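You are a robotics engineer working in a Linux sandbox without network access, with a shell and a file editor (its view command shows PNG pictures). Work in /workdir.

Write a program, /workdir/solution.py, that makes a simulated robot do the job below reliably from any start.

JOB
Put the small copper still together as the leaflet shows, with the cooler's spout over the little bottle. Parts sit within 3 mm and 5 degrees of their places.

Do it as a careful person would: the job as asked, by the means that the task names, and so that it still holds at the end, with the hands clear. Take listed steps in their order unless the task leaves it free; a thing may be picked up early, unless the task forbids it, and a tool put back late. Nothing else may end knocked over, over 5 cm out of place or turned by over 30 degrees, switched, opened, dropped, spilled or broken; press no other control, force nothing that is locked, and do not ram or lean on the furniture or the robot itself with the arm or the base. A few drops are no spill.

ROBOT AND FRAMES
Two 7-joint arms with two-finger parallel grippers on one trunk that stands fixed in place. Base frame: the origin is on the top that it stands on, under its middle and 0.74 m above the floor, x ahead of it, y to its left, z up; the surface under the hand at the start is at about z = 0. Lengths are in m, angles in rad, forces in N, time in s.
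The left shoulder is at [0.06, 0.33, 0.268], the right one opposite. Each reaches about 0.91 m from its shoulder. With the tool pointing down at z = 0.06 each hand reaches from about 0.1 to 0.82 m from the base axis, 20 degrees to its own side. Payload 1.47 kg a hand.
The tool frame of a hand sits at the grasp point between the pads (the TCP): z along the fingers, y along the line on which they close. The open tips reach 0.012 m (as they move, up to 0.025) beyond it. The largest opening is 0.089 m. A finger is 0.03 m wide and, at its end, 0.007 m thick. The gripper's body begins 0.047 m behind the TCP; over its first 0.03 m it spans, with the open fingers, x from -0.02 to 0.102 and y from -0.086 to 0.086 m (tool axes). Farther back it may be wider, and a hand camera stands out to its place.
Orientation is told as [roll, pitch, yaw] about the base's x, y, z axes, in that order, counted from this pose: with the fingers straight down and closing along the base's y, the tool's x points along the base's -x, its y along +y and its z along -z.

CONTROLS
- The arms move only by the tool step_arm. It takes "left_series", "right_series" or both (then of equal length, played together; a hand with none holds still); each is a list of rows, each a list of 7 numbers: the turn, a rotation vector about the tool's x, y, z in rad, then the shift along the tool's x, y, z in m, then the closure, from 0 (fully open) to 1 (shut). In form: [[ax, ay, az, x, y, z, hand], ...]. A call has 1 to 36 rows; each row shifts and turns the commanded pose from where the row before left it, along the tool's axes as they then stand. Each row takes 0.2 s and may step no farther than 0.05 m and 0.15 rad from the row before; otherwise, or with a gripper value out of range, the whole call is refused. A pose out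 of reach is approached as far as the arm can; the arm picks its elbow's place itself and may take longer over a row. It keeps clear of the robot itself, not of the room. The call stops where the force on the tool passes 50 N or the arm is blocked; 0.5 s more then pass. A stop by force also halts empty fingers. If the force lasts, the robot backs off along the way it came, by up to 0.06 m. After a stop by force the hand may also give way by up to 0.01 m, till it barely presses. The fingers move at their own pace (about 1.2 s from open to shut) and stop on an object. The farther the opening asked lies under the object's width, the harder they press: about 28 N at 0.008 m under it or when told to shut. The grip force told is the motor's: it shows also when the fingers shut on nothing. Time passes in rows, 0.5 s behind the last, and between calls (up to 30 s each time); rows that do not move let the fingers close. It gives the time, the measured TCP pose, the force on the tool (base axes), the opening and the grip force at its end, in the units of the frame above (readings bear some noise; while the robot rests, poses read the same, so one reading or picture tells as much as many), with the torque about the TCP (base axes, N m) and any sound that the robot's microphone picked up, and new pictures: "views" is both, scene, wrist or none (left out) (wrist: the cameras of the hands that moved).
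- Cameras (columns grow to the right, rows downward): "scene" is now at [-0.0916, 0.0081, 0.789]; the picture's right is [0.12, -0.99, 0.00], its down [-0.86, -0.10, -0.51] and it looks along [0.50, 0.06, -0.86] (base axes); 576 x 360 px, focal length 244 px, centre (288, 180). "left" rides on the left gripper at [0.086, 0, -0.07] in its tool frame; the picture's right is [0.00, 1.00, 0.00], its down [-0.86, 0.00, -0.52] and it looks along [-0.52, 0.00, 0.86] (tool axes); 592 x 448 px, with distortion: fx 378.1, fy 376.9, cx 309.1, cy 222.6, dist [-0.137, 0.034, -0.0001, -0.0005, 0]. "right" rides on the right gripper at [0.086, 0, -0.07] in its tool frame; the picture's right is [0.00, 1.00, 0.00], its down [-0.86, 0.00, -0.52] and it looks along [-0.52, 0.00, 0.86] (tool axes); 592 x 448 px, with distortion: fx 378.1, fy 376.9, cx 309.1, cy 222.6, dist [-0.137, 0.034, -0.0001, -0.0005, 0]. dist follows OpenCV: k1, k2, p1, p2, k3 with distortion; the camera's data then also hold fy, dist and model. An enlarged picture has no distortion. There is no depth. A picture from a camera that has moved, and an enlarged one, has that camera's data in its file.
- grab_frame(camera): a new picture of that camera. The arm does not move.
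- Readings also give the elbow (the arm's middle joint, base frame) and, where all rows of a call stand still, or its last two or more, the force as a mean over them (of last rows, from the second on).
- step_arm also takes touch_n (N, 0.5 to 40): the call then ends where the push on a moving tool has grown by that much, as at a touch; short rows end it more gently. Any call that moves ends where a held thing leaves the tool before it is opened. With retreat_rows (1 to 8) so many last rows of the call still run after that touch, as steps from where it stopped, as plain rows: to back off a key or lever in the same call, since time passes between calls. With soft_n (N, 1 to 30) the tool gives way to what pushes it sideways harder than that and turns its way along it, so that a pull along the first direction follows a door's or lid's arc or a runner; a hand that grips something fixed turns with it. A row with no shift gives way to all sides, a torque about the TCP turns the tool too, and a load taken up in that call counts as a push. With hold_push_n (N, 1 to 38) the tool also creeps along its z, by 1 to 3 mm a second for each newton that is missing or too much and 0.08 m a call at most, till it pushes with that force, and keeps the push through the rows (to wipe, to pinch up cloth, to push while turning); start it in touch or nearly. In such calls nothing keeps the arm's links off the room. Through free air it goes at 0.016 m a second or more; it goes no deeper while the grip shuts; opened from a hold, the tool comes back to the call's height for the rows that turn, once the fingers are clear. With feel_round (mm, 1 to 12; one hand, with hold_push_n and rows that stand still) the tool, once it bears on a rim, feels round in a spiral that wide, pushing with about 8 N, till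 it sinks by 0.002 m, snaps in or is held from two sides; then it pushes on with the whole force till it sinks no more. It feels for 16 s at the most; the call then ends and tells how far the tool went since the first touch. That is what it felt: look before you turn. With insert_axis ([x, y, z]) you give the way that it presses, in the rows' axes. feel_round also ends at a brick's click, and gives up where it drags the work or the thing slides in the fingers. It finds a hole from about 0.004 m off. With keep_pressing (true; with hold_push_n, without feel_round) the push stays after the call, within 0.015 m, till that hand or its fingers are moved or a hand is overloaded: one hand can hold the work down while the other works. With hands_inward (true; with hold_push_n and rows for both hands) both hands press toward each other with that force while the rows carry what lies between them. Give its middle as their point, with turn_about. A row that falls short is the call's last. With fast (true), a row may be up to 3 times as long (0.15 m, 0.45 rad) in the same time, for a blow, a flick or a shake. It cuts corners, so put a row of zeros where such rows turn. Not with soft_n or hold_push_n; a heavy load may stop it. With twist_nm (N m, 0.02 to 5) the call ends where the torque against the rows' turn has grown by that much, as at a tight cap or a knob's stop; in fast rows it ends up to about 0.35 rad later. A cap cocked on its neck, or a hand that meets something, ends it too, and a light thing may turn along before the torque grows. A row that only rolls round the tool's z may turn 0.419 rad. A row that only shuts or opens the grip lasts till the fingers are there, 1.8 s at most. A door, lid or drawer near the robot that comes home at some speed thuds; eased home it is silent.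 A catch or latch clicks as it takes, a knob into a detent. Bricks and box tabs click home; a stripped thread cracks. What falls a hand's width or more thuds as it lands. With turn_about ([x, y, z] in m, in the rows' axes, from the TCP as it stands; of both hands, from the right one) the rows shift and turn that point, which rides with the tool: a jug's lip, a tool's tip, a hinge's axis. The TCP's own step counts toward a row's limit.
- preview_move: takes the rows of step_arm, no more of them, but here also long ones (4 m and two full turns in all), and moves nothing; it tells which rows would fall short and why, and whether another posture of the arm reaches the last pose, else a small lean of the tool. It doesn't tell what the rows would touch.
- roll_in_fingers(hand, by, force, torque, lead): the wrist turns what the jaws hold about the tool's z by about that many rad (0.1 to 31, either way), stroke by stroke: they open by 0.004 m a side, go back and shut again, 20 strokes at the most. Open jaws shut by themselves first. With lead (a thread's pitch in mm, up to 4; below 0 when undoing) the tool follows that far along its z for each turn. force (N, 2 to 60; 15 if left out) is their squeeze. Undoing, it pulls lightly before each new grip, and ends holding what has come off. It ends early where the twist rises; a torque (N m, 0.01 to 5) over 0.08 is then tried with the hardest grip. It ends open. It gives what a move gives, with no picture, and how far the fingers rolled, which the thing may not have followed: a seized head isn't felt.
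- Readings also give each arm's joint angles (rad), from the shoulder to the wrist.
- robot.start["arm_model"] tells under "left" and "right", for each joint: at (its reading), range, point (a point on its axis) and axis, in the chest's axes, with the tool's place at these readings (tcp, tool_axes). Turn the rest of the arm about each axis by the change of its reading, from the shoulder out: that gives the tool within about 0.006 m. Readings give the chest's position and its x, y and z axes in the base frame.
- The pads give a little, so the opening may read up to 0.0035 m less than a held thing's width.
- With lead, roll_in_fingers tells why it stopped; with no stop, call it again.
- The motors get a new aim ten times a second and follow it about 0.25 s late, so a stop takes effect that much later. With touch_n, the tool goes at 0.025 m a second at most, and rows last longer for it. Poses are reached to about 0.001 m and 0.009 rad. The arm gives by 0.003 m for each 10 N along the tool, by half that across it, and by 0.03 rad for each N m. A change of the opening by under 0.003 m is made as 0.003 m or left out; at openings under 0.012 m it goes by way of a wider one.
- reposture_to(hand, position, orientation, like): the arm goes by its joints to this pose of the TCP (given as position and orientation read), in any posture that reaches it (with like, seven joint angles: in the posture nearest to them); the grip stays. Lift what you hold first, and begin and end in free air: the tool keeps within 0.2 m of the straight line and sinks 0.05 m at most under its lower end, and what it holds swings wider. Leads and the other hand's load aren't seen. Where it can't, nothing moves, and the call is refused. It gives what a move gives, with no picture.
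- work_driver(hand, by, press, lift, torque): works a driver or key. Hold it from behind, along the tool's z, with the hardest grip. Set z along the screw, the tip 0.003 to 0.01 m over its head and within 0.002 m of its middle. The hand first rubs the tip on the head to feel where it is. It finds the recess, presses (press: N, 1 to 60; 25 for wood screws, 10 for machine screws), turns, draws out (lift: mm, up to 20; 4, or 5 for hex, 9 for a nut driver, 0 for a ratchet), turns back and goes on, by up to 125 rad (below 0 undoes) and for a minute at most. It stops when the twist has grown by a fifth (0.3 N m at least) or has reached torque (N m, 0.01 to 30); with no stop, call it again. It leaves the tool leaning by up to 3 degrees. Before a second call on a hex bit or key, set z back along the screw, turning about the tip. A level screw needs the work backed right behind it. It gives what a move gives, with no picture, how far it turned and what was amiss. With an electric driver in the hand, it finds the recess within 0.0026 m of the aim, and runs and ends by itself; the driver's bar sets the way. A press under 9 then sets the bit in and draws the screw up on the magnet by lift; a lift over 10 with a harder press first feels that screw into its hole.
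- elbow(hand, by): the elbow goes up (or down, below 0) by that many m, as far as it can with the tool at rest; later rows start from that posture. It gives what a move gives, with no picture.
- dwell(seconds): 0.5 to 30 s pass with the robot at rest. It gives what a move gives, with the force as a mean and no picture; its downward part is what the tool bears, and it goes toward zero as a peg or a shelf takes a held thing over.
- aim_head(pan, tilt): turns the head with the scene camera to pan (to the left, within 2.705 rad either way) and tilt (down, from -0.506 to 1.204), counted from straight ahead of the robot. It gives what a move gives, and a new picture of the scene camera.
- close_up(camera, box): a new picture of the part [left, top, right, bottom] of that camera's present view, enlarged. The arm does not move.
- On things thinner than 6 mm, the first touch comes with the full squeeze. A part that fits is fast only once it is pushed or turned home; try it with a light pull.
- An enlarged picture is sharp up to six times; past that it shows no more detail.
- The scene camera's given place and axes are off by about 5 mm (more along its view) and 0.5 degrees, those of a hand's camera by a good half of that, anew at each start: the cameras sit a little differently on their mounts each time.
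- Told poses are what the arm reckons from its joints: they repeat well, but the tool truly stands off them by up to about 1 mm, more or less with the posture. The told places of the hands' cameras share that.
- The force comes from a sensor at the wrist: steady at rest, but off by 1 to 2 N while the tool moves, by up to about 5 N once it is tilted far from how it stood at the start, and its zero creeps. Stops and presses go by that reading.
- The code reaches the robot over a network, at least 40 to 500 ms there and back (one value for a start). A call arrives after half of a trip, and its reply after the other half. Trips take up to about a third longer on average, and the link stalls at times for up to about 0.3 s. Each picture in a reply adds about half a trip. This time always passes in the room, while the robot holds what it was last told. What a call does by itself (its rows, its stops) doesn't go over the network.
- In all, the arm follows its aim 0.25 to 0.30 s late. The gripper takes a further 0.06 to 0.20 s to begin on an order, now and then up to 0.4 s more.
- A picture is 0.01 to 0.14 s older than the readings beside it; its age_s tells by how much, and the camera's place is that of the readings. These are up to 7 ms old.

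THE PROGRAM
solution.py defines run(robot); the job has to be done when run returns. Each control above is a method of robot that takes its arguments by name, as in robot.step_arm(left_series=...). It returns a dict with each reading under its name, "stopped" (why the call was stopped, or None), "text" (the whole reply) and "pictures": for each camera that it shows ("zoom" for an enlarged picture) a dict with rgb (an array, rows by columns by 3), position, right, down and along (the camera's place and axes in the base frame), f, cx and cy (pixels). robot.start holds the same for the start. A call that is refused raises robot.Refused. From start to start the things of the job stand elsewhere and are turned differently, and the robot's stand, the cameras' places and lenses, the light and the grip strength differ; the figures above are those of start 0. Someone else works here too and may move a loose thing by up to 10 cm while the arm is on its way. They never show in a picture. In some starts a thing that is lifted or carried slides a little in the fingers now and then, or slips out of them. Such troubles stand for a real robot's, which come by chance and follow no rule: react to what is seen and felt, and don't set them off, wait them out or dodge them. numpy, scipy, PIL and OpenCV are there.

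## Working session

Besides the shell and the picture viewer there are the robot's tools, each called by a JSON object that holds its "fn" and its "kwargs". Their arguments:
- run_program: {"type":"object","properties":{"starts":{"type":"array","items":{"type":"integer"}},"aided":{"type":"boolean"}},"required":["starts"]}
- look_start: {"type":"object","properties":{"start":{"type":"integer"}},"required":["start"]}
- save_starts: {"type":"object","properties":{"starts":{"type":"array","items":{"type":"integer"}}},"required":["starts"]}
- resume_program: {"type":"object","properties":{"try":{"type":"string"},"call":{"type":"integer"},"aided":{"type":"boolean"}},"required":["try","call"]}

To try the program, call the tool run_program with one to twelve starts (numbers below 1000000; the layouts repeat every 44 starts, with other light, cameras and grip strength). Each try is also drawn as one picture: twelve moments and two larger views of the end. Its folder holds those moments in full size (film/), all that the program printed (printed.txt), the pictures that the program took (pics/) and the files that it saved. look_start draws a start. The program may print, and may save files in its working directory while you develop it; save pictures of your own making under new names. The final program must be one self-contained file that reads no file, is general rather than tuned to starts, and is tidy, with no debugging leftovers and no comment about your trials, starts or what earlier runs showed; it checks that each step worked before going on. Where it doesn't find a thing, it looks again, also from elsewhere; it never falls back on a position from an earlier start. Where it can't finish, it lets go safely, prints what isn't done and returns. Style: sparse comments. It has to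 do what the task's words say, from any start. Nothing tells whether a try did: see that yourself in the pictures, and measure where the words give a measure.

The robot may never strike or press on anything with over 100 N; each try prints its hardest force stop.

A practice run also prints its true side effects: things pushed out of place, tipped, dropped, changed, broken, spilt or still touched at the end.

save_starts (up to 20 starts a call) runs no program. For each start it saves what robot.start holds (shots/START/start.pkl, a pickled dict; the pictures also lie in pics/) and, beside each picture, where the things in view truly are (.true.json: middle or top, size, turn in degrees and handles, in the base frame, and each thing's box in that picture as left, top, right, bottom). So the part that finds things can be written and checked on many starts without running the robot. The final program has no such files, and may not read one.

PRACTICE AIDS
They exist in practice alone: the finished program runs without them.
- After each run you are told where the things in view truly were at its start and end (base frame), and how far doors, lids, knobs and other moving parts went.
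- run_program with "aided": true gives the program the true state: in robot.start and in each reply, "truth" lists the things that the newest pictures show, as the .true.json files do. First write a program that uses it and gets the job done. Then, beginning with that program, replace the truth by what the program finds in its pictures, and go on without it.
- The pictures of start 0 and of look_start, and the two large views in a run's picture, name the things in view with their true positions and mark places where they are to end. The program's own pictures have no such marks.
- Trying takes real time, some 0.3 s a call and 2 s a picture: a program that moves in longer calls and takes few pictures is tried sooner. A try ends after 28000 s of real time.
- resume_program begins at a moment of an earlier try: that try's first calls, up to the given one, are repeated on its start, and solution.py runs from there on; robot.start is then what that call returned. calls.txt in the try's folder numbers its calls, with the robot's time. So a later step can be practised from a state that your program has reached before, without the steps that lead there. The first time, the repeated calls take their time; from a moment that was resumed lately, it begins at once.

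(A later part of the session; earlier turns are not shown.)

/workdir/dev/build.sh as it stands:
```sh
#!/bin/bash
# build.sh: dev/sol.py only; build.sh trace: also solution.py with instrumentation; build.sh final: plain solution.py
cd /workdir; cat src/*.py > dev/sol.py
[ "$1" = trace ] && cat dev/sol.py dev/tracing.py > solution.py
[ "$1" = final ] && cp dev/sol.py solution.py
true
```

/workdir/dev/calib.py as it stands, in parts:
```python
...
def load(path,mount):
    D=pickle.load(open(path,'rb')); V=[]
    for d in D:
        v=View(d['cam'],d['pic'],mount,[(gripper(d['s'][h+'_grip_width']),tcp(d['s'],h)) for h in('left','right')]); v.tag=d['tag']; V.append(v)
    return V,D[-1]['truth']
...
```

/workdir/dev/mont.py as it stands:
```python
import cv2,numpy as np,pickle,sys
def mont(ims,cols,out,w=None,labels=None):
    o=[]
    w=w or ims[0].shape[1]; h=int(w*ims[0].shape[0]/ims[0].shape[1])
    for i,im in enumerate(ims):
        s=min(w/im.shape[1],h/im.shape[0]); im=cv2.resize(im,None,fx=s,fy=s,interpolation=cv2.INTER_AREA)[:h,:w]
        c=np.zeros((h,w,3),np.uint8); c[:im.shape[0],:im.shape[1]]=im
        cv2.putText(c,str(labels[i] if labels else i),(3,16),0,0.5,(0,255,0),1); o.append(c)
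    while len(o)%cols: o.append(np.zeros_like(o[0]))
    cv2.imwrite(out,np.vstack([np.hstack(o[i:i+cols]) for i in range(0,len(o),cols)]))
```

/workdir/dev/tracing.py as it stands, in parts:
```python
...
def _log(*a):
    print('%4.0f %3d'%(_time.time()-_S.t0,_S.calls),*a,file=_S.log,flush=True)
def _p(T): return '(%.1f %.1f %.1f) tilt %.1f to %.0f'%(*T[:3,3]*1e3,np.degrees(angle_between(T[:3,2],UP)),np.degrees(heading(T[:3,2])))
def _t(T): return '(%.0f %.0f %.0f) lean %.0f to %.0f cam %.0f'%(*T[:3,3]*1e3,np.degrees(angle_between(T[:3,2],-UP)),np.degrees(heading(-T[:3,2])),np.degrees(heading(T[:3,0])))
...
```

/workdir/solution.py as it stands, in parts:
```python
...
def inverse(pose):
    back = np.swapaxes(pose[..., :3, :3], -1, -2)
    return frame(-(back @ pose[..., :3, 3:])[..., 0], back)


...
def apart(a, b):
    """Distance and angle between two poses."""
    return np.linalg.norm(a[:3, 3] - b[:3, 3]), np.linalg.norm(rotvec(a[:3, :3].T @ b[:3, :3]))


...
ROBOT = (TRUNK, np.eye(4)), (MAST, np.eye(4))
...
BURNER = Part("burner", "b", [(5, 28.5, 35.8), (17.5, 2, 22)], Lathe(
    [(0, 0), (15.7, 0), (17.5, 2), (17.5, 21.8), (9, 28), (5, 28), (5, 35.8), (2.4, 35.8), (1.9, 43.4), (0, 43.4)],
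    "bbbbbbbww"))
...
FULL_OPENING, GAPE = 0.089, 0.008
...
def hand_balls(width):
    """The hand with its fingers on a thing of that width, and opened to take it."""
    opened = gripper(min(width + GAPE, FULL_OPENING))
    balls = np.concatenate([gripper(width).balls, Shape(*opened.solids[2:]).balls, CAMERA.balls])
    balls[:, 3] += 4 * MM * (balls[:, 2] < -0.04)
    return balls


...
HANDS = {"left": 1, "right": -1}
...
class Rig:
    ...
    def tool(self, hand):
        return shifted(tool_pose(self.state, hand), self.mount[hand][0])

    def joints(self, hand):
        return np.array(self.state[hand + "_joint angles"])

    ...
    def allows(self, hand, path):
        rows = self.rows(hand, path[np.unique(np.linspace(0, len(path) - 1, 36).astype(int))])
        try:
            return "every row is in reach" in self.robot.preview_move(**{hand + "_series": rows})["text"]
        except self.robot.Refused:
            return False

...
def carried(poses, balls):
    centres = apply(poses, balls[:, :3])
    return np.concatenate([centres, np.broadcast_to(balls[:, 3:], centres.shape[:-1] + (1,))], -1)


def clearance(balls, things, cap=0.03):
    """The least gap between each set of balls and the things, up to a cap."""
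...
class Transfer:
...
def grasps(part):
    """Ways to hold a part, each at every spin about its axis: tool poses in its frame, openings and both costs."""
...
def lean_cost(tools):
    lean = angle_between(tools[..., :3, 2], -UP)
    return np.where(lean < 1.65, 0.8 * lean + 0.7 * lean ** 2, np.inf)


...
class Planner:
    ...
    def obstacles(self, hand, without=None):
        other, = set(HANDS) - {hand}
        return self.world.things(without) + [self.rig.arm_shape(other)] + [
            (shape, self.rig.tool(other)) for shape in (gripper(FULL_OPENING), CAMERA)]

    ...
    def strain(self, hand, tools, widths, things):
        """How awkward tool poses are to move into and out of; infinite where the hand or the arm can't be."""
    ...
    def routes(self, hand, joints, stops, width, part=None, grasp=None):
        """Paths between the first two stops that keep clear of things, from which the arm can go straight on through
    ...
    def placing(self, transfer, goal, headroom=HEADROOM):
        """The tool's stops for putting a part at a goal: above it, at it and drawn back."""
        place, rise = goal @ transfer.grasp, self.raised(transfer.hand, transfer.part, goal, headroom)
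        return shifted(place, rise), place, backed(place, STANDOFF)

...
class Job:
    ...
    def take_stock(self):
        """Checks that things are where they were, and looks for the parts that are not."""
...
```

View /workdir/runs/041_start116/film.png

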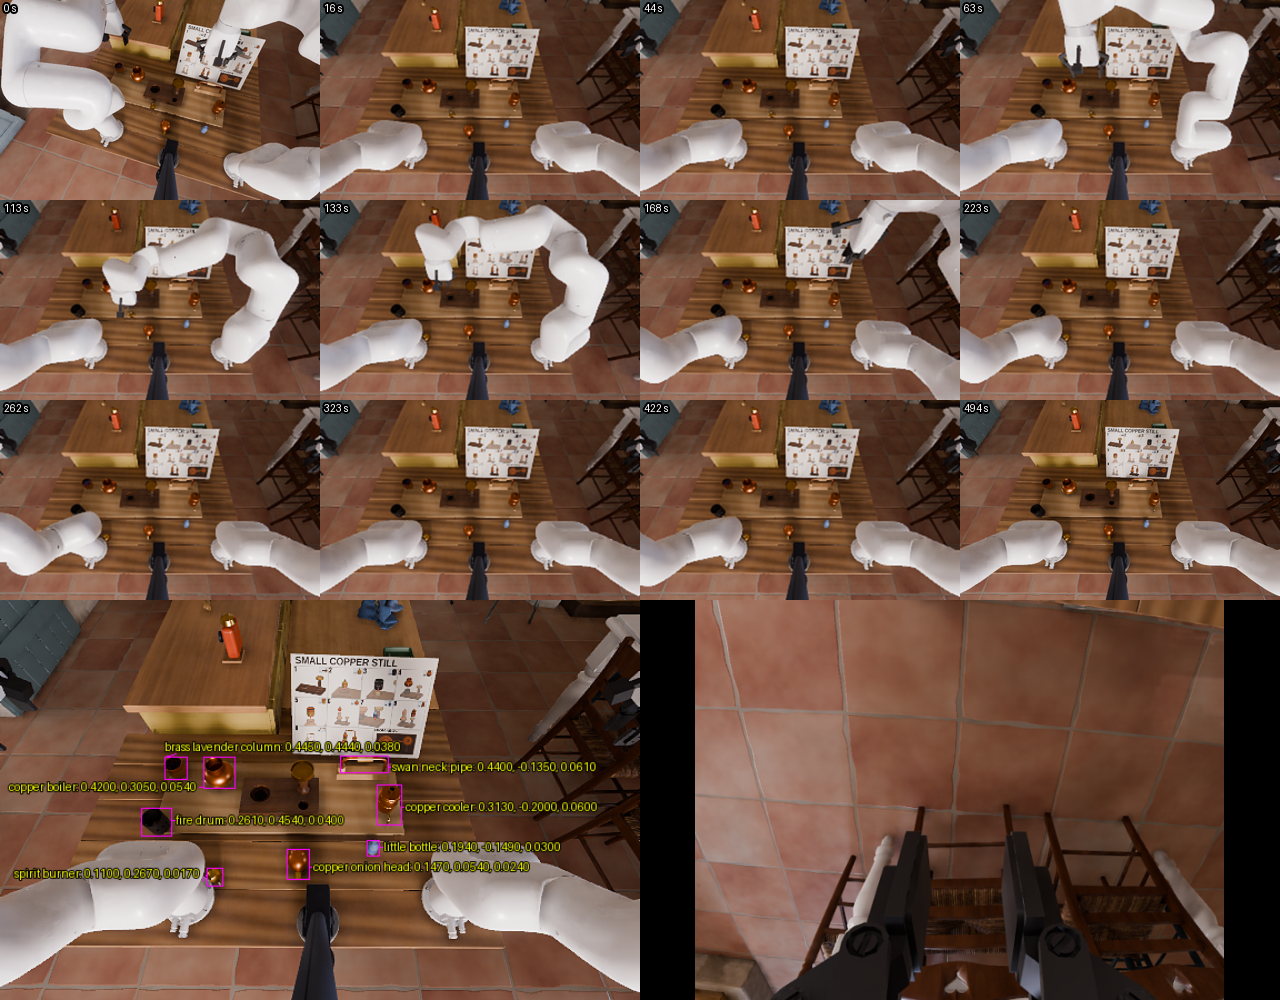

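```bash
cd /workdir && cp solution.py /tmp/solution_041.py && cp -r src /tmp/src_041 && cat > /tmp/exp.py <<'E'


def _run(robot):
    job=Job(robot); rig,w,pl=job.rig,job.world,job.planner
    job.take_stock(); part=BURNER
    held,widths,costs,side=grasps(part)
    picks=(w.poses[part]@held).reshape(-1,4,4); widths=widths.ravel(); costs=costs.ravel()
    _log('burner',_p(w.poses[part]))
    t0=_time.time()
    for hand in HANDS:
        st=pl.strain(hand,picks,widths,pl.obstacles(hand,part)); tot=st+costs+lean_cost(picks)
        _log(hand,'finite',np.isfinite(tot).sum())
        seen=[]
        for i in np.argsort(tot)[:np.isfinite(tot).sum()]:
            if any(np.all(np.less(apart(picks[i],s),(0.008,0.2))) for s in seen): continue
            seen.append(picks[i])
            if len(seen)>45: break
            tr=Transfer(part,hand,inverse(w.poses[part])@picks[i],widths[i],w.poses[part],0)
            taking=pl.placing(tr,w.poses[part],0)[::-1]
            rs=list(islice(pl.routes(hand,rig.joints(hand),[rig.tool(hand),*taking],widths[i]+GAPE),1))
            _log(' cand',hand,'w%.0f c%.1f'%(widths[i]*1e3,tot[i]),_t(picks[i]),'gap %.0f'%(1e3*clearance(carried(picks[i],hand_balls(widths[i])),ROBOT,0.1)),
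                 'no route' if not rs else rig.allows(hand,np.concatenate(rs[0][:2])))
            if _time.time()-t0>(120 if hand=='left' else 240): break
E
bash dev/build.sh trace; cat /tmp/exp.py >> solution.py
```

```text
(no output)
```

{"fn": "resume_program", "kwargs": {"try": "041_start116", "call": 55, "aided": true}}

```text
start 116: the program ran to its end; ended at 259 s after 70 calls; force stops 0; side effects: none; picture: runs/042_start116/film.png
truly, at the start (base frame, m): spirit burner middle [0.25, 0.156, 0.034], turned -31.0 degrees; copper boiler middle [0.42, 0.305, 0.054], turned -90.0 degrees; brass lavender column middle [0.445, 0.444, 0.038], turned 60.0 degrees; copper onion head middle [0.147, 0.054, 0.024], turned -31.0 degrees; little bottle middle [0.194, -0.149, 0.03], turned -62.0 degrees; copper cooler middle [0.313, -0.2, 0.06], turned -90.0 degrees; swan neck pipe middle [0.44, -0.135, 0.061], turned -90.0 degrees; still leaflet middle [0.623, -0.126, 0.133], turned -92.0 degrees; still stand middle [0.355, 0.115, 0.072], turned -90.0 degrees; still board middle [0.365, 0.115, 0.032], turned -90.0 degrees
truly, at the end (base frame, m): spirit burner middle [0.11, 0.267, 0.017], turned -51.0 degrees; fire drum middle [0.261, 0.454, 0.04], turned 85.0 degrees; copper boiler middle [0.42, 0.305, 0.054], turned -90.0 degrees; brass lavender column middle [0.445, 0.444, 0.038], turned 60.0 degrees; copper onion head middle [0.147, 0.054, 0.024], turned -31.0 degrees; little bottle middle [0.194, -0.149, 0.03], turned -62.0 degrees; copper cooler middle [0.313, -0.2, 0.06], turned -90.0 degrees; swan neck pipe middle [0.44, -0.135, 0.061], turned -90.0 degrees
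```

```bash
cd /workdir && cp /tmp/solution_041.py solution.py; grep -E "found burner|burner \(|finite|cand|refused|Trace|Error" runs/042_start116/log.txt | cut -c10-300
```

```text
  found burner (126.3 279.6 16.8) tilt 88.7 to -142 score 0.84  |err [-0.9 -0.6  0.3] tilt 90 yaw -51.0
burner (126.3 279.6 16.8) tilt 88.7 to -142
left finite 30
    preview refused l at (99 243 29) lean 47 to -51 cam 38 of 30 left hand would fall short: row 29 (row 29: the arm would meet the robot's body; short by 0.036 m and 0.0 rad; no clear posture reaches the last pose from here; it does with the tool turned by [0...0...-0.017] rad about the ba
 cand left w10 c5.2 (99 243 29) lean 47 to -51 cam 38 gap 8 False
    preview refused l at (109 230 64) lean 32 to -50 cam 38 of 29 left hand would fall short: row ..28 (row 27: the arm would meet the robot's body; short by 0.016 m and 0.0 rad; no clear posture reaches the last pose from here)
 cand left w10 c5.3 (97 246 32) lean 32 to -50 cam 38 gap 5 False
    preview refused l at (99 243 29) lean 47 to -51 cam -142 of 25 left hand would fall short: row 24 (row 24: the arm would meet the robot's body; short by 0.036 m and 0.0 rad; no clear posture reaches the last pose from here; it does with the tool turned by [0...0...-0.017] rad about the 
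 cand left w10 c5.3 (99 243 29) lean 47 to -51 cam -142 gap 8 False
    preview refused l at (109 230 64) lean 32 to -50 cam -142 of 25 left hand would fall short: row ..24 (row 23: the arm would meet the robot's body; short by 0.016 m and 0.0 rad; no clear posture reaches the last pose from here)
 cand left w10 c5.5 (97 246 32) lean 32 to -50 cam -142 gap 5 False
    preview refused l at (103 238 35) lean 47 to -51 cam 38 of 30 left hand would fall short: row 29 (row 29: the arm would meet the robot's body; short by 0.027 m and 0.0 rad; no clear posture reaches the last pose from here; it does with the tool turned by [0...0...0.0] rad about the base
 cand left w10 c8.2 (103 238 35) lean 47 to -51 cam 38 gap 18 False
    preview refused l at (141 250 70) lean 35 to -24 cam 46 of 30 left hand would fall short: row ..29 (row 28: the arm would meet the robot's body; short by 0.014 m and 0.0 rad; no clear posture reaches the last pose from here)
 cand left w35 c8.2 (122 259 39) lean 35 to -24 cam 46 gap 4 False
    preview refused l at (103 238 35) lean 47 to -51 cam -142 of 25 left hand would fall short: row 24 (row 24: the arm would meet the robot's body; short by 0.027 m and 0.0 rad; no clear posture reaches the last pose from here; it does with the tool turned by [0...0...0.0] rad about the ba
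 cand left w10 c8.2 (103 238 35) lean 47 to -51 cam -142 gap 18 False
    preview refused l at (106 241 35) lean 49 to -31 cam 49 of 30 left hand would fall short: row 29 (row 29: the arm would meet the robot's body; short by 0.036 m and 0.0 rad; no clear posture reaches the last pose from here; it does with the tool turned by [0...0...-0.105] rad about the b
 cand left w10 c8.3 (106 241 35) lean 49 to -31 cam 49 gap 14 False
    preview refused l at (106 241 35) lean 49 to -31 cam -131 of 25 left hand would fall short: row 24 (row 24: the arm would meet the robot's body; short by 0.035 m and 0.0 rad; no clear posture reaches the last pose from here; it does with the tool turned by [0...0...-0.105] rad about the
 cand left w10 c8.3 (106 241 35) lean 49 to -31 cam -131 gap 14 False
    preview refused l at (148 255 70) lean 35 to -24 cam 46 of 30 left hand would fall short: row ..29 (row 28: the arm would meet the robot's body; short by 0.013 m and 0.0 rad; no clear posture reaches the last pose from here)
 cand left w35 c8.3 (128 264 39) lean 35 to -24 cam 46 gap 7 False
    preview refused l at (141 250 70) lean 35 to -24 cam -134 of 23 left hand would fall short: row ..22 (row 21: the arm would meet the robot's body; short by 0.014 m and 0.0 rad; no clear posture reaches the last pose from here)
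 cand left w35 c8.4 (122 259 39) lean 35 to -24 cam -134 gap 4 False
    preview refused l at (146 252 71) lean 32 to -50 cam 38 of 29 left hand would fall short: row ..28 (row 27: the arm would meet the robot's body; short by 0.007 m and 0.0 rad; no clear posture reaches the last pose from here)
 cand left w35 c8.4 (134 268 40) lean 32 to -50 cam 38 gap 7 False
    preview refused l at (148 255 70) lean 35 to -24 cam -134 of 23 left hand would fall short: row ..22 (row 21: the arm would meet the robot's body; short by 0.013 m and 0.0 rad; no clear posture reaches the last pose from here)
 cand left w35 c8.5 (128 264 39) lean 35 to -24 cam -134 gap 7 False
    preview refused l at (140 247 72) lean 32 to -50 cam 38 of 29 left hand would fall short: row ..28 (row 27: the arm would meet the robot's body; short by 0.008 m and 0.0 rad; no clear posture reaches the last pose from here)
 cand left w35 c8.6 (127 263 40) lean 32 to -50 cam 38 gap 5 False
    preview refused l at (146 252 71) lean 32 to -50 cam -142 of 24 left hand would fall short: row ..23 (row 22: the arm would meet the robot's body; short by 0.008 m and 0.0 rad; no clear posture reaches the last pose from here)
 cand left w35 c8.6 (134 268 40) lean 32 to -50 cam -142 gap 7 False
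    preview refused l at (123 236 69) lean 35 to -24 cam 46 of 30 left hand would fall short: row ..29 (row 28: the arm would meet the robot's body; short by 0.014 m and 0.0 rad; no clear posture reaches the last pose from here)
 cand left w10 c8.8 (103 245 39) lean 35 to -24 cam 46 gap 11 False
    preview refused l at (129 241 70) lean 34 to -78 cam 30 of 29 left hand would fall short: row ..28 (row 27: the arm would meet the robot's body; short by 0.012 m and 0.0 rad; no clear posture reaches the last pose from here)
 cand left w35 c8.8 (125 261 39) lean 34 to -78 cam 30 gap 2 False
    preview refused l at (112 227 71) lean 32 to -50 cam 38 of 29 left hand would fall short: row ..28 (row 27: the arm would meet the robot's body; short by 0.007 m and 0.0 rad; no clear posture reaches the last pose from here)
 cand left w10 c8.8 (100 242 40) lean 32 to -50 cam 38 gap 14 False
    preview refused l at (140 247 72) lean 32 to -50 cam -142 of 24 left hand would fall short: row ..23 (row 22: the arm would meet the robot's body; short by 0.008 m and 0.0 rad; no clear posture reaches the last pose from here)
 cand left w35 c8.8 (127 263 40) lean 32 to -50 cam -142 gap 5 False
    preview refused l at (112 227 71) lean 32 to -50 cam -142 of 25 left hand would fall short: row ..24 (row 23: the arm would meet the robot's body; short by 0.008 m and 0.0 rad; no clear posture reaches the last pose from here)
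 cand left w10 c8.9 (100 242 40) lean 32 to -50 cam -142 gap 14 False
    preview refused l at (129 241 70) lean 34 to -78 cam -150 of 24 left hand would fall short: row ..23 (row 22: the arm would meet the robot's body; short by 0.012 m and 0.0 rad; no clear posture reaches the last pose from here)
 cand left w35 c9.0 (125 261 39) lean 34 to -78 cam -150 gap 2 False
    preview refused l at (123 236 69) lean 35 to -24 cam -134 of 24 left hand would fall short: row ..23 (row 22: the arm would meet the robot's body; short by 0.015 m and 0.0 rad; no clear posture reaches the last pose from here)
 cand left w10 c9.0 (103 245 39) lean 35 to -24 cam -134 gap 11 False
right finite 21
    preview refused r at (109 230 64) lean 32 to -50 cam 38 of 34 right hand would fall short: row ..33 (row 32: the arm would meet the robot's body; short by 0.019 m and 0.0 rad; no clear posture reaches the last pose from here)
 cand right w10 c3.6 (97 246 32) lean 32 to -50 cam 38 gap 5 False
    preview refused r at (133 200 200) lean 47 to -51 cam 38 of 33 right hand would fall short: row 24 (row 24: the arm would meet the other arm; short by 0.038 m and 0.052 rad; no clear posture reaches the last pose from here; it does with the tool turned by [0...0...-0.017] rad about the 
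 cand right w10 c4.7 (99 243 29) lean 47 to -51 cam 38 gap 8 False
    preview refused r at (138 177 212) lean 45 to -51 cam -137 of 36 right hand would fall short: row ..36 (row 28: the arm would meet the robot's body; short by 0.01 m and 0.052 rad; no clear posture reaches the last pose from here; it does with the tool turned by [0...0...-0.017] rad abou
 cand right w10 c4.9 (99 243 29) lean 47 to -51 cam -142 gap 8 False
    preview refused r at (146 252 71) lean 32 to -50 cam 38 of 35 right hand would fall short: row ..34 (row 33: the arm would meet the robot's body; short by 0.01 m and 0.0 rad; no clear posture reaches the last pose from here)
 cand right w35 c7.2 (134 268 40) lean 32 to -50 cam 38 gap 7 False
    preview refused r at (112 227 71) lean 32 to -50 cam 38 of 34 right hand would fall short: row ..34 (row 32: the arm would meet the robot's body; short by 0.01 m and 0.0 rad; no clear posture reaches the last pose from here)
 cand right w10 c7.2 (100 242 40) lean 32 to -50 cam 38 gap 14 False
    preview refused r at (140 247 72) lean 32 to -50 cam 38 of 35 right hand would fall short: row ..34 (row 33: the arm would meet the robot's body; short by 0.01 m and 0.0 rad; no clear posture reaches the last pose from here)
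 cand right w35 c7.3 (127 263 40) lean 32 to -50 cam 38 gap 5 False
    preview refused r at (141 250 70) lean 35 to -24 cam 46 of 35 right hand would fall short: row ..34 (row 33: the arm would meet the robot's body; short by 0.015 m and 0.0 rad; no clear posture reaches the last pose from here)
 cand right w35 c7.3 (122 259 39) lean 35 to -24 cam 46 gap 4 False
    preview refused r at (123 236 69) lean 35 to -24 cam 46 of 34 right hand would fall short: row ..33 (row 32: the arm would meet the robot's body; short by 0.018 m and 0.0 rad; no clear posture reaches the last pose from here)
 cand right w10 c7.5 (103 245 39) lean 35 to -24 cam 46 gap 11 False
    preview refused r at (173 211 217) lean 34 to -24 cam 47 of 34 right hand would fall short: row ..25 (row 24: the arm would meet the other arm; short by 0.007 m and 0.017 rad; no clear posture reaches the last pose from here)
 cand right w35 c7.5 (128 264 39) lean 35 to -24 cam 46 gap 7 False
    preview refused r at (137 195 200) lean 47 to -51 cam 38 of 33 right hand would fall short: row 24 (row 24: the arm would meet the other arm; short by 0.029 m and 0.035 rad; no clear posture reaches the last pose from here; it does with the tool turned by [0...0...0.0] rad about the bas
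 cand right w10 c7.7 (103 238 35) lean 47 to -51 cam 38 gap 18 False
    preview refused r at (136 245 70) lean 34 to -78 cam 30 of 34 right hand would fall short: row ..33 (row 32: the arm would meet the robot's body; short by 0.015 m and 0.0 rad; no clear posture reaches the last pose from here)
 cand right w35 c7.7 (131 266 39) lean 34 to -78 cam 30 gap 2 False
    preview refused r at (137 195 200) lean 47 to -51 cam -142 of 36 right hand would fall short: row ..36 (row 29: the arm would meet the robot's body; short by 0.029 m and 0.14 rad; no clear posture reaches the last pose from here; it does with the tool turned by [0...0...0.0] rad about t
 cand right w10 c7.9 (103 238 35) lean 47 to -51 cam -142 gap 18 False
    preview refused r at (155 212 200) lean 49 to -31 cam 49 of 33 right hand would fall short: row 24 (row 24: the arm would meet the other arm; short by 0.026 m and 0.035 rad; no clear posture reaches the last pose from here; it does with the tool turned by [0...0...-0.105] rad about the 
 cand right w10 c8.0 (106 241 35) lean 49 to -31 cam 49 gap 14 False
    preview refused r at (156 215 126) lean 34 to -78 cam 30 of 34 right hand would fall short: row ..33 (row 28: the arm would meet the other arm; short by 0.016 m and 0.0 rad; no clear posture reaches the last pose from here)
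 cand right w35 c8.3 (118 256 39) lean 34 to -78 cam 30 gap 3 False
    preview refused r at (155 212 200) lean 49 to -31 cam -131 of 36 right hand would fall short: row ..36 (row 29: the arm would meet the robot's body; short by 0.026 m and 0.122 rad; no clear posture reaches the last pose from here; it does with the tool turned by [0...0...-0.105] rad abo
 cand right w10 c8.5 (106 241 35) lean 49 to -31 cam -131 gap 14 False
    preview refused r at (136 245 70) lean 34 to -78 cam -150 of 36 right hand would fall short: row ..35 (row 34: the arm would meet the robot's body; short by 0.014 m and 0.0 rad; no clear posture reaches the last pose from here)
 cand right w35 c9.3 (131 266 39) lean 34 to -78 cam -150 gap 2 False
    preview refused r at (165 215 164) lean 34 to -78 cam -150 of 36 right hand would fall short: row ..36 (row 29: the arm would meet the other arm; short by 0.021 m and 0.0 rad; no clear posture reaches the last pose from here)
 cand right w35 c9.7 (118 256 39) lean 34 to -78 cam -150 gap 3 False
```

```bash
cd /workdir && bash dev/build.sh final && cmp solution.py runs/041_start116/solution.py && echo identical
```

```text
identical
```

{"fn": "run_program", "kwargs": {"starts": [120,121,122,123,124,125,126,127]}}

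```text
start 120: the program ran to its end; ended at 764 s after 401 calls; force stops 0; side effects: none; picture: runs/043_start120/film.png
truly, at the start (base frame, m): spirit burner middle [0.25, 0.311, 0.034], turned -10.0 degrees; fire drum middle [0.255, 0.411, 0.04], turned -73.0 degrees; copper boiler middle [0.514, 0.375, 0.048], turned 162.0 degrees; brass lavender column middle [0.394, 0.4, 0.038], turned -156.0 degrees; copper onion head middle [0.244, 0.102, 0.049], turned -85.0 degrees; little bottle middle [0.294, -0.098, 0.042], turned -84.0 degrees; copper cooler middle [0.314, -0.211, 0.06], turned -107.0 degrees; swan neck pipe middle [0.44, -0.135, 0.061], turned -90.0 degrees; still leaflet middle [0.621, -0.181, 0.133], turned -92.0 degrees; still stand middle [0.355, 0.115, 0.072], turned -90.0 degrees; still board middle [0.365, 0.115, 0.032], turned -90.0 degrees
truly, at the end (base frame, m): spirit burner middle [0.36, 0.174, 0.04], turned 7.0 degrees; fire drum middle [0.36, 0.175, 0.052], turned -73.0 degrees; copper boiler middle [0.361, 0.174, 0.112], turned -159.0 degrees; brass lavender column middle [0.36, 0.175, 0.168], turned -159.0 degrees; copper onion head middle [0.361, 0.175, 0.219], turned -83.0 degrees; little bottle middle [0.32, 0.045, 0.054], turned -82.0 degrees; copper cooler middle [0.361, 0.045, 0.17], turned -90.0 degrees; swan neck pipe middle [0.37, 0.11, 0.251], turned -82.0 degrees
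truly, parts that move: fruit cabinet fifth third drawer slides from 0 (shut) to 296 (open) mm: 0 at the start, 0 to 0 on the way, 0 at the end; egg timer dial turns from 0 (shut) to 300 (open) degrees: 0 at the start, 0 to 0 on the way, 0 at the end
The burner slipped out of the fingers.
The burner slipped out of the fingers.
The cooler slipped out of the fingers.
The still is assembled.

start 121: the program ran to its end; ended at 642 s after 273 calls; force stops 0; side effects: none; picture: runs/043_start121/film.png
truly, at the start (base frame, m): spirit burner middle [0.252, 0.36, 0.034], turned -74.0 degrees; fire drum middle [0.248, 0.506, 0.04], turned -135.0 degrees; copper boiler middle [0.336, 0.402, 0.054], turned -95.0 degrees; brass lavender column middle [0.458, 0.479, 0.033], turned 126.0 degrees; copper onion head middle [0.117, 0.109, 0.029], turned 93.0 degrees; little bottle middle [0.27, -0.082, 0.042], turned -52.0 degrees; copper cooler middle [0.263, -0.15, 0.06], turned -90.0 degrees; swan neck pipe middle [0.39, -0.085, 0.061], turned -90.0 degrees; still stand middle [0.305, 0.165, 0.072], turned -90.0 degrees; still board middle [0.315, 0.165, 0.032], turned -90.0 degrees; still leaflet middle [0.567, -0.083, 0.133], turned -89.0 degrees
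truly, at the end (base frame, m): spirit burner middle [0.309, 0.225, 0.04], turned -77.0 degrees; fire drum middle [0.311, 0.225, 0.052], turned 171.0 degrees; copper boiler middle [0.31, 0.225, 0.112], turned -101.0 degrees; brass lavender column middle [0.31, 0.226, 0.168], turned 178.0 degrees; copper onion head middle [0.31, 0.225, 0.219], turned 29.0 degrees; little bottle middle [0.268, 0.095, 0.054], turned 67.0 degrees; copper cooler middle [0.31, 0.095, 0.17], turned -89.0 degrees; swan neck pipe middle [0.318, 0.159, 0.251], turned -83.0 degrees
truly, parts that move: fruit cabinet fifth third drawer slides from 0 (shut) to 296 (open) mm: 0 at the start, 0 to 0 on the way, 0 at the end
The still is assembled.

start 122: the program ran to its end; ended at 607 s after 276 calls; force stops 0; side effects: none; picture: runs/043_start122/film.png
truly, at the start (base frame, m): spirit burner middle [0.336, 0.235, 0.034], turned -163.0 degrees; fire drum middle [0.254, 0.349, 0.04], turned 119.0 degrees; copper boiler middle [0.477, 0.212, 0.054], turned 67.0 degrees; brass lavender column middle [0.476, 0.334, 0.038], turned -72.0 degrees; copper onion head middle [0.323, -0.287, 0.049], turned -178.0 degrees; little bottle middle [0.193, -0.21, 0.014], turned 90.0 degrees; copper cooler middle [0.166, -0.008, 0.024], turned -95.0 degrees; swan neck pipe middle [0.44, -0.235, 0.061], turned -90.0 degrees; still leaflet middle [0.612, -0.319, 0.133], turned -90.0 degrees; still stand middle [0.355, 0.015, 0.072], turned -90.0 degrees; still board middle [0.365, 0.015, 0.032], turned -90.0 degrees
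truly, at the end (base frame, m): spirit burner middle [0.36, 0.075, 0.04], turned -165.0 degrees; fire drum middle [0.361, 0.075, 0.052], turned 124.0 degrees; copper boiler middle [0.36, 0.074, 0.112], turned 67.0 degrees; brass lavender column middle [0.361, 0.074, 0.168], turned -75.0 degrees; copper onion head middle [0.361, 0.075, 0.219], turned 98.0 degrees; little bottle middle [0.318, -0.056, 0.054], turned -38.0 degrees; copper cooler middle [0.361, -0.055, 0.17], turned -90.0 degrees; swan neck pipe middle [0.37, 0.01, 0.251], turned -82.0 degrees
truly, parts that move: fruit cabinet fifth third drawer slides from 0 (shut) to 296 (open) mm: 0 at the start, 0 to 0 on the way, 0 at the end; egg timer dial turns from 0 (shut) to 300 (open) degrees: 0 at the start, 0 to 0 on the way, 0 at the end
The still is assembled.

start 123: the program ran to its end; ended at 568 s after 285 calls; force stops 0; side effects: none; picture: runs/043_start123/film.png
truly, at the start (base frame, m): spirit burner middle [0.255, 0.088, 0.034], turned 169.0 degrees; fire drum middle [0.252, 0.318, 0.04], turned -179.0 degrees; copper boiler middle [0.42, 0.255, 0.054], turned -90.0 degrees; brass lavender column middle [0.327, 0.281, 0.038], turned 80.0 degrees; copper onion head middle [0.305, -0.105, 0.049], turned -90.0 degrees; little bottle middle [0.197, -0.187, 0.03], turned 109.0 degrees; copper cooler middle [0.313, -0.25, 0.06], turned -90.0 degrees; swan neck pipe middle [0.44, -0.185, 0.061], turned -90.0 degrees; still stand middle [0.355, 0.065, 0.072], turned -90.0 degrees; still board middle [0.365, 0.065, 0.032], turned -90.0 degrees; still leaflet middle [0.61, -0.172, 0.133], turned -91.0 degrees
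truly, at the end (base frame, m): fire drum middle [0.36, 0.125, 0.052], turned 157.0 degrees; copper boiler middle [0.361, 0.124, 0.112], turned -87.0 degrees; brass lavender column middle [0.361, 0.125, 0.168], turned 80.0 degrees; copper onion head middle [0.36, 0.124, 0.219], turned -83.0 degrees; little bottle middle [0.318, -0.006, 0.054], turned 154.0 degrees; copper cooler middle [0.36, -0.005, 0.17], turned -90.0 degrees; swan neck pipe middle [0.368, 0.06, 0.251], turned -82.0 degrees
truly, parts that move: fruit cabinet fifth third drawer slides from 0 (shut) to 296 (open) mm: 0 at the start, 0 to 0 on the way, 0 at the end
The head isn't where it was thought to be.
The still is assembled.

start 124: the program ran to its end; ended at 564 s after 244 calls; force stops 0; side effects: none; picture: runs/043_start124/film.png
truly, at the start (base frame, m): spirit burner middle [0.202, 0.061, 0.034], turned -107.0 degrees; fire drum middle [0.199, 0.302, 0.04], turned 79.0 degrees; copper boiler middle [0.37, 0.205, 0.054], turned -90.0 degrees; brass lavender column middle [0.436, 0.3, 0.038], turned -107.0 degrees; copper onion head middle [0.238, -0.164, 0.049], turned -1.0 degrees; little bottle middle [0.205, -0.242, 0.042], turned -171.0 degrees; copper cooler middle [0.295, -0.251, 0.06], turned 116.0 degrees; swan neck pipe middle [0.39, -0.235, 0.061], turned -90.0 degrees; still leaflet middle [0.578, -0.271, 0.133], turned -91.0 degrees; still stand middle [0.305, 0.015, 0.072], turned -90.0 degrees; still board middle [0.315, 0.015, 0.032], turned -90.0 degrees
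truly, at the end (base frame, m): fire drum middle [0.31, 0.076, 0.052], turned 79.0 degrees; copper boiler middle [0.31, 0.075, 0.112], turned -90.0 degrees; brass lavender column middle [0.31, 0.074, 0.168], turned -108.0 degrees; copper onion head middle [0.311, 0.074, 0.219], turned 4.0 degrees; little bottle middle [0.269, -0.055, 0.054], turned -128.0 degrees; copper cooler middle [0.311, -0.056, 0.17], turned -90.0 degrees; swan neck pipe middle [0.319, 0.009, 0.251], turned -83.0 degrees
truly, parts that move: fruit cabinet fifth third drawer slides from 0 (shut) to 296 (open) mm: 0 at the start, 0 to 0 on the way, 0 at the end; egg timer dial turns from 0 (shut) to 300 (open) degrees: 0 at the start, 0 to 0 on the way, 0 at the end
The still is assembled.

start 125: the program ran to its end; ended at 769 s after 314 calls; force stops 0; side effects: none; picture: runs/043_start125/film.png
truly, at the start (base frame, m): spirit burner middle [0.322, 0.43, 0.034], turned 100.0 degrees; copper boiler middle [0.435, 0.449, 0.054], turned 60.0 degrees; brass lavender column middle [0.325, 0.335, 0.038], turned -157.0 degrees; copper onion head middle [0.246, 0.271, 0.049], turned -92.0 degrees; little bottle middle [0.193, -0.053, 0.014], turned 90.0 degrees; copper cooler middle [0.313, -0.15, 0.06], turned -90.0 degrees; swan neck pipe middle [0.44, -0.085, 0.061], turned -90.0 degrees; still stand middle [0.355, 0.165, 0.072], turned -90.0 degrees; still board middle [0.365, 0.165, 0.032], turned -90.0 degrees; still leaflet middle [0.622, -0.166, 0.133], turned -89.0 degrees
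truly, at the end (base frame, m): spirit burner middle [0.361, 0.225, 0.04], turned 98.0 degrees; fire drum middle [0.361, 0.225, 0.052], turned -55.0 degrees; copper boiler middle [0.361, 0.225, 0.112], turned 61.0 degrees; brass lavender column middle [0.361, 0.225, 0.168], turned -150.0 degrees; copper onion head middle [0.361, 0.225, 0.219], turned -39.0 degrees; little bottle middle [0.319, 0.095, 0.054], turned -26.0 degrees; copper cooler middle [0.36, 0.094, 0.17], turned -91.0 degrees; swan neck pipe middle [0.369, 0.159, 0.251], turned -83.0 degrees
truly, parts that move: fruit cabinet fifth third drawer slides from 0 (shut) to 296 (open) mm: 0 at the start, 0 to 0 on the way, 0 at the end
The burner isn't where it was thought to be.
The still is assembled.

start 126: the program ran to its end; ended at 801 s after 349 calls; force stops 0; side effects: none; picture: runs/043_start126/film.png
truly, at the start (base frame, m): spirit burner middle [0.458, 0.211, 0.026], turned -166.0 degrees; fire drum middle [0.201, 0.392, 0.034], turned -80.0 degrees; copper boiler middle [0.245, 0.202, 0.054], turned -156.0 degrees; brass lavender column middle [0.349, 0.349, 0.038], turned -104.0 degrees; copper onion head middle [0.255, -0.155, 0.049], turned -90.0 degrees; little bottle middle [0.155, -0.263, 0.014], turned 90.0 degrees; copper cooler middle [0.124, -0.142, 0.024], turned -86.0 degrees; swan neck pipe middle [0.39, -0.235, 0.061], turned -90.0 degrees; still leaflet middle [0.575, -0.265, 0.133], turned -87.0 degrees; still stand middle [0.305, 0.015, 0.072], turned -90.0 degrees; still board middle [0.315, 0.015, 0.032], turned -90.0 degrees
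truly, at the end (base frame, m): spirit burner middle [0.31, 0.076, 0.04], turned -141.0 degrees; fire drum middle [0.31, 0.074, 0.052], turned -89.0 degrees; copper boiler middle [0.31, 0.074, 0.112], turned -158.0 degrees; brass lavender column middle [0.311, 0.074, 0.168], turned -103.0 degrees; copper onion head middle [0.31, 0.075, 0.219], turned -89.0 degrees; little bottle middle [0.269, -0.056, 0.054], turned 50.0 degrees; copper cooler middle [0.31, -0.054, 0.17], turned -90.0 degrees; swan neck pipe middle [0.318, 0.01, 0.251], turned -82.0 degrees
truly, parts that move: fruit cabinet fifth third drawer slides from 0 (shut) to 296 (open) mm: 0 at the start, 0 to 0 on the way, 0 at the end; egg timer dial turns from 0 (shut) to 300 (open) degrees: 0 at the start, 0 to 0 on the way, 0 at the end
The still is assembled.

start 127: the program ran to its end; ended at 534 s after 245 calls; force stops 0; side effects: none; picture: runs/043_start127/film.png
truly, at the start (base frame, m): copper boiler middle [0.462, 0.291, 0.048], turned -138.0 degrees; brass lavender column middle [0.497, 0.43, 0.026], turned -85.0 degrees; copper onion head middle [0.255, -0.055, 0.049], turned -90.0 degrees; little bottle middle [0.144, -0.157, 0.03], turned 147.0 degrees; copper cooler middle [0.254, -0.146, 0.06], turned -99.0 degrees; swan neck pipe middle [0.39, -0.135, 0.061], turned -90.0 degrees; still leaflet middle [0.572, -0.154, 0.133], turned -90.0 degrees; still stand middle [0.305, 0.115, 0.072], turned -90.0 degrees; still board middle [0.315, 0.115, 0.032], turned -90.0 degrees
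truly, at the end (base frame, m): fire drum middle [0.311, 0.174, 0.052], turned -100.0 degrees; copper boiler middle [0.311, 0.174, 0.112], turned -49.0 degrees; brass lavender column middle [0.31, 0.174, 0.168], turned 153.0 degrees; copper onion head middle [0.311, 0.175, 0.219], turned -87.0 degrees; little bottle middle [0.269, 0.045, 0.054], turned 141.0 degrees; copper cooler middle [0.31, 0.045, 0.17], turned -89.0 degrees; swan neck pipe middle [0.319, 0.11, 0.251], turned -83.0 degrees
truly, parts that move: egg timer dial turns from 0 (shut) to 300 (open) degrees: 0 at the start, 0 to 0 on the way, 0 at the end; fruit cabinet fifth third drawer slides from 0 (shut) to 296 (open) mm: 0 at the start, 0 to 0 on the way, 0 at the end
The still is assembled.
```

```bash
cd /workdir && python3 - <<'E'
import sys; sys.path.insert(0,'/workdir/dev')
import cv2,glob,json,numpy as np
from mont import mont
def scenes(s):
    out=[]
    for f in sorted(glob.glob('/workdir/runs/04[13]_start%d/pics/*_zoom.json'%s)):
        j=json.load(open(f))
        if j['position'][2]>0.7: out.append((f[:-4]+'png',j['f']))
    return out
ims=[];lab=[]
for s in (84,86,117,118,123,124,127):
    z=[f for f,F in scenes(s) if F>1000]
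    for f in z[1:3]: ims.append(cv2.imread(f)[30:330,138:438]); lab.append('%d %s'%(s,f[-12:-9]))
mont(ims,7,'/tmp/a.png',200,lab)
ims=[];lab=[]
for s in (84,85,119,123,125):
    z=[f for f,F in scenes(s) if F<500]
    I=[cv2.imread(f) for f in z]
    for f,i in list(zip(z,I))[:6]: ims.append(i[60:330]); lab.append('%d %s'%(s,f[-12:-9]))
mont(ims,6,'/tmp/b.png',330,lab)
E
```

```text
(no output)
```

View /tmp/a.png

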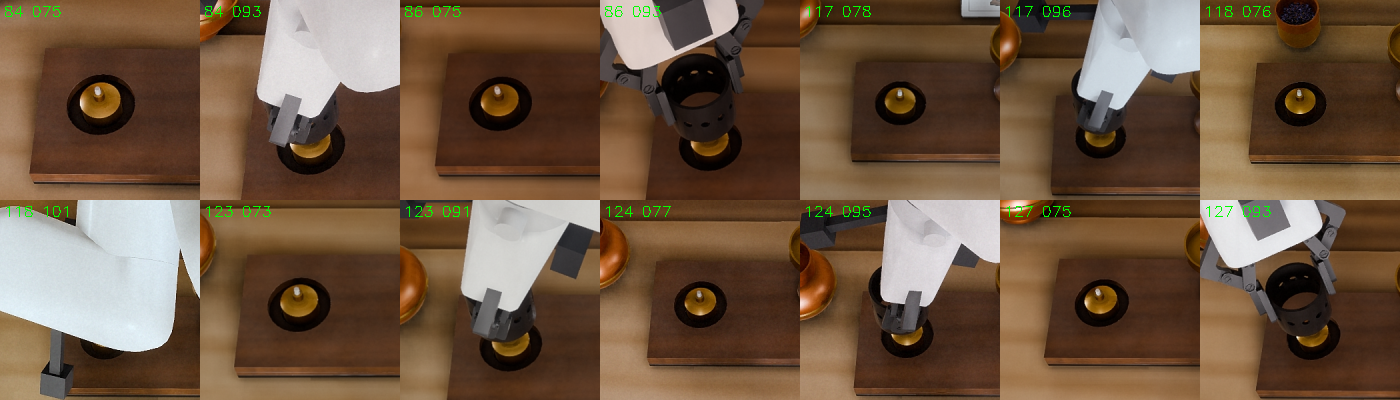

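View /tmp/b.png

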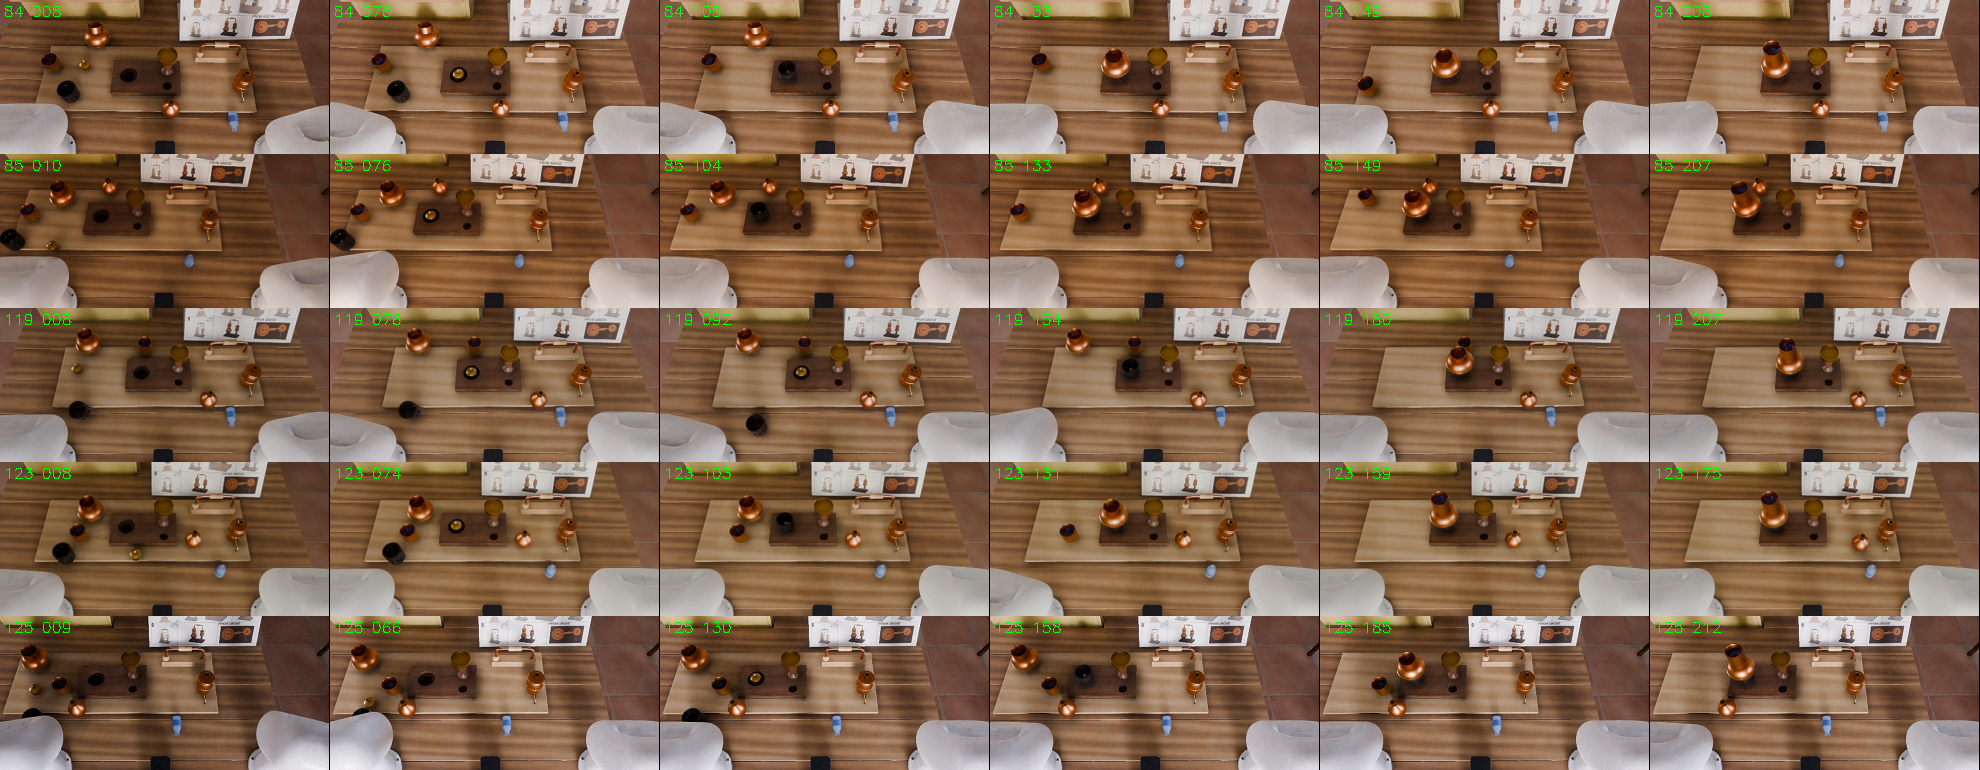

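```bash
cd /workdir && cmp solution.py runs/043_start127/solution.py && cmp solution.py runs/041_start84/solution.py && echo "final file = tested file"; grep -nE "open\(|truth|pickle|TODO" solution.py; tail -12 solution.py
```

```text
final file = tested file
                self.park(hand)


def run(robot):
    job = Job(robot)
    try:
        job.assemble()
        print("The still is assembled.")
    except Exception as reason:
        print("Stopped: %s. Not in place: %s." % (reason, ", ".join(part.name for part in job.undone())))
    finally:
        job.withdraw()
```

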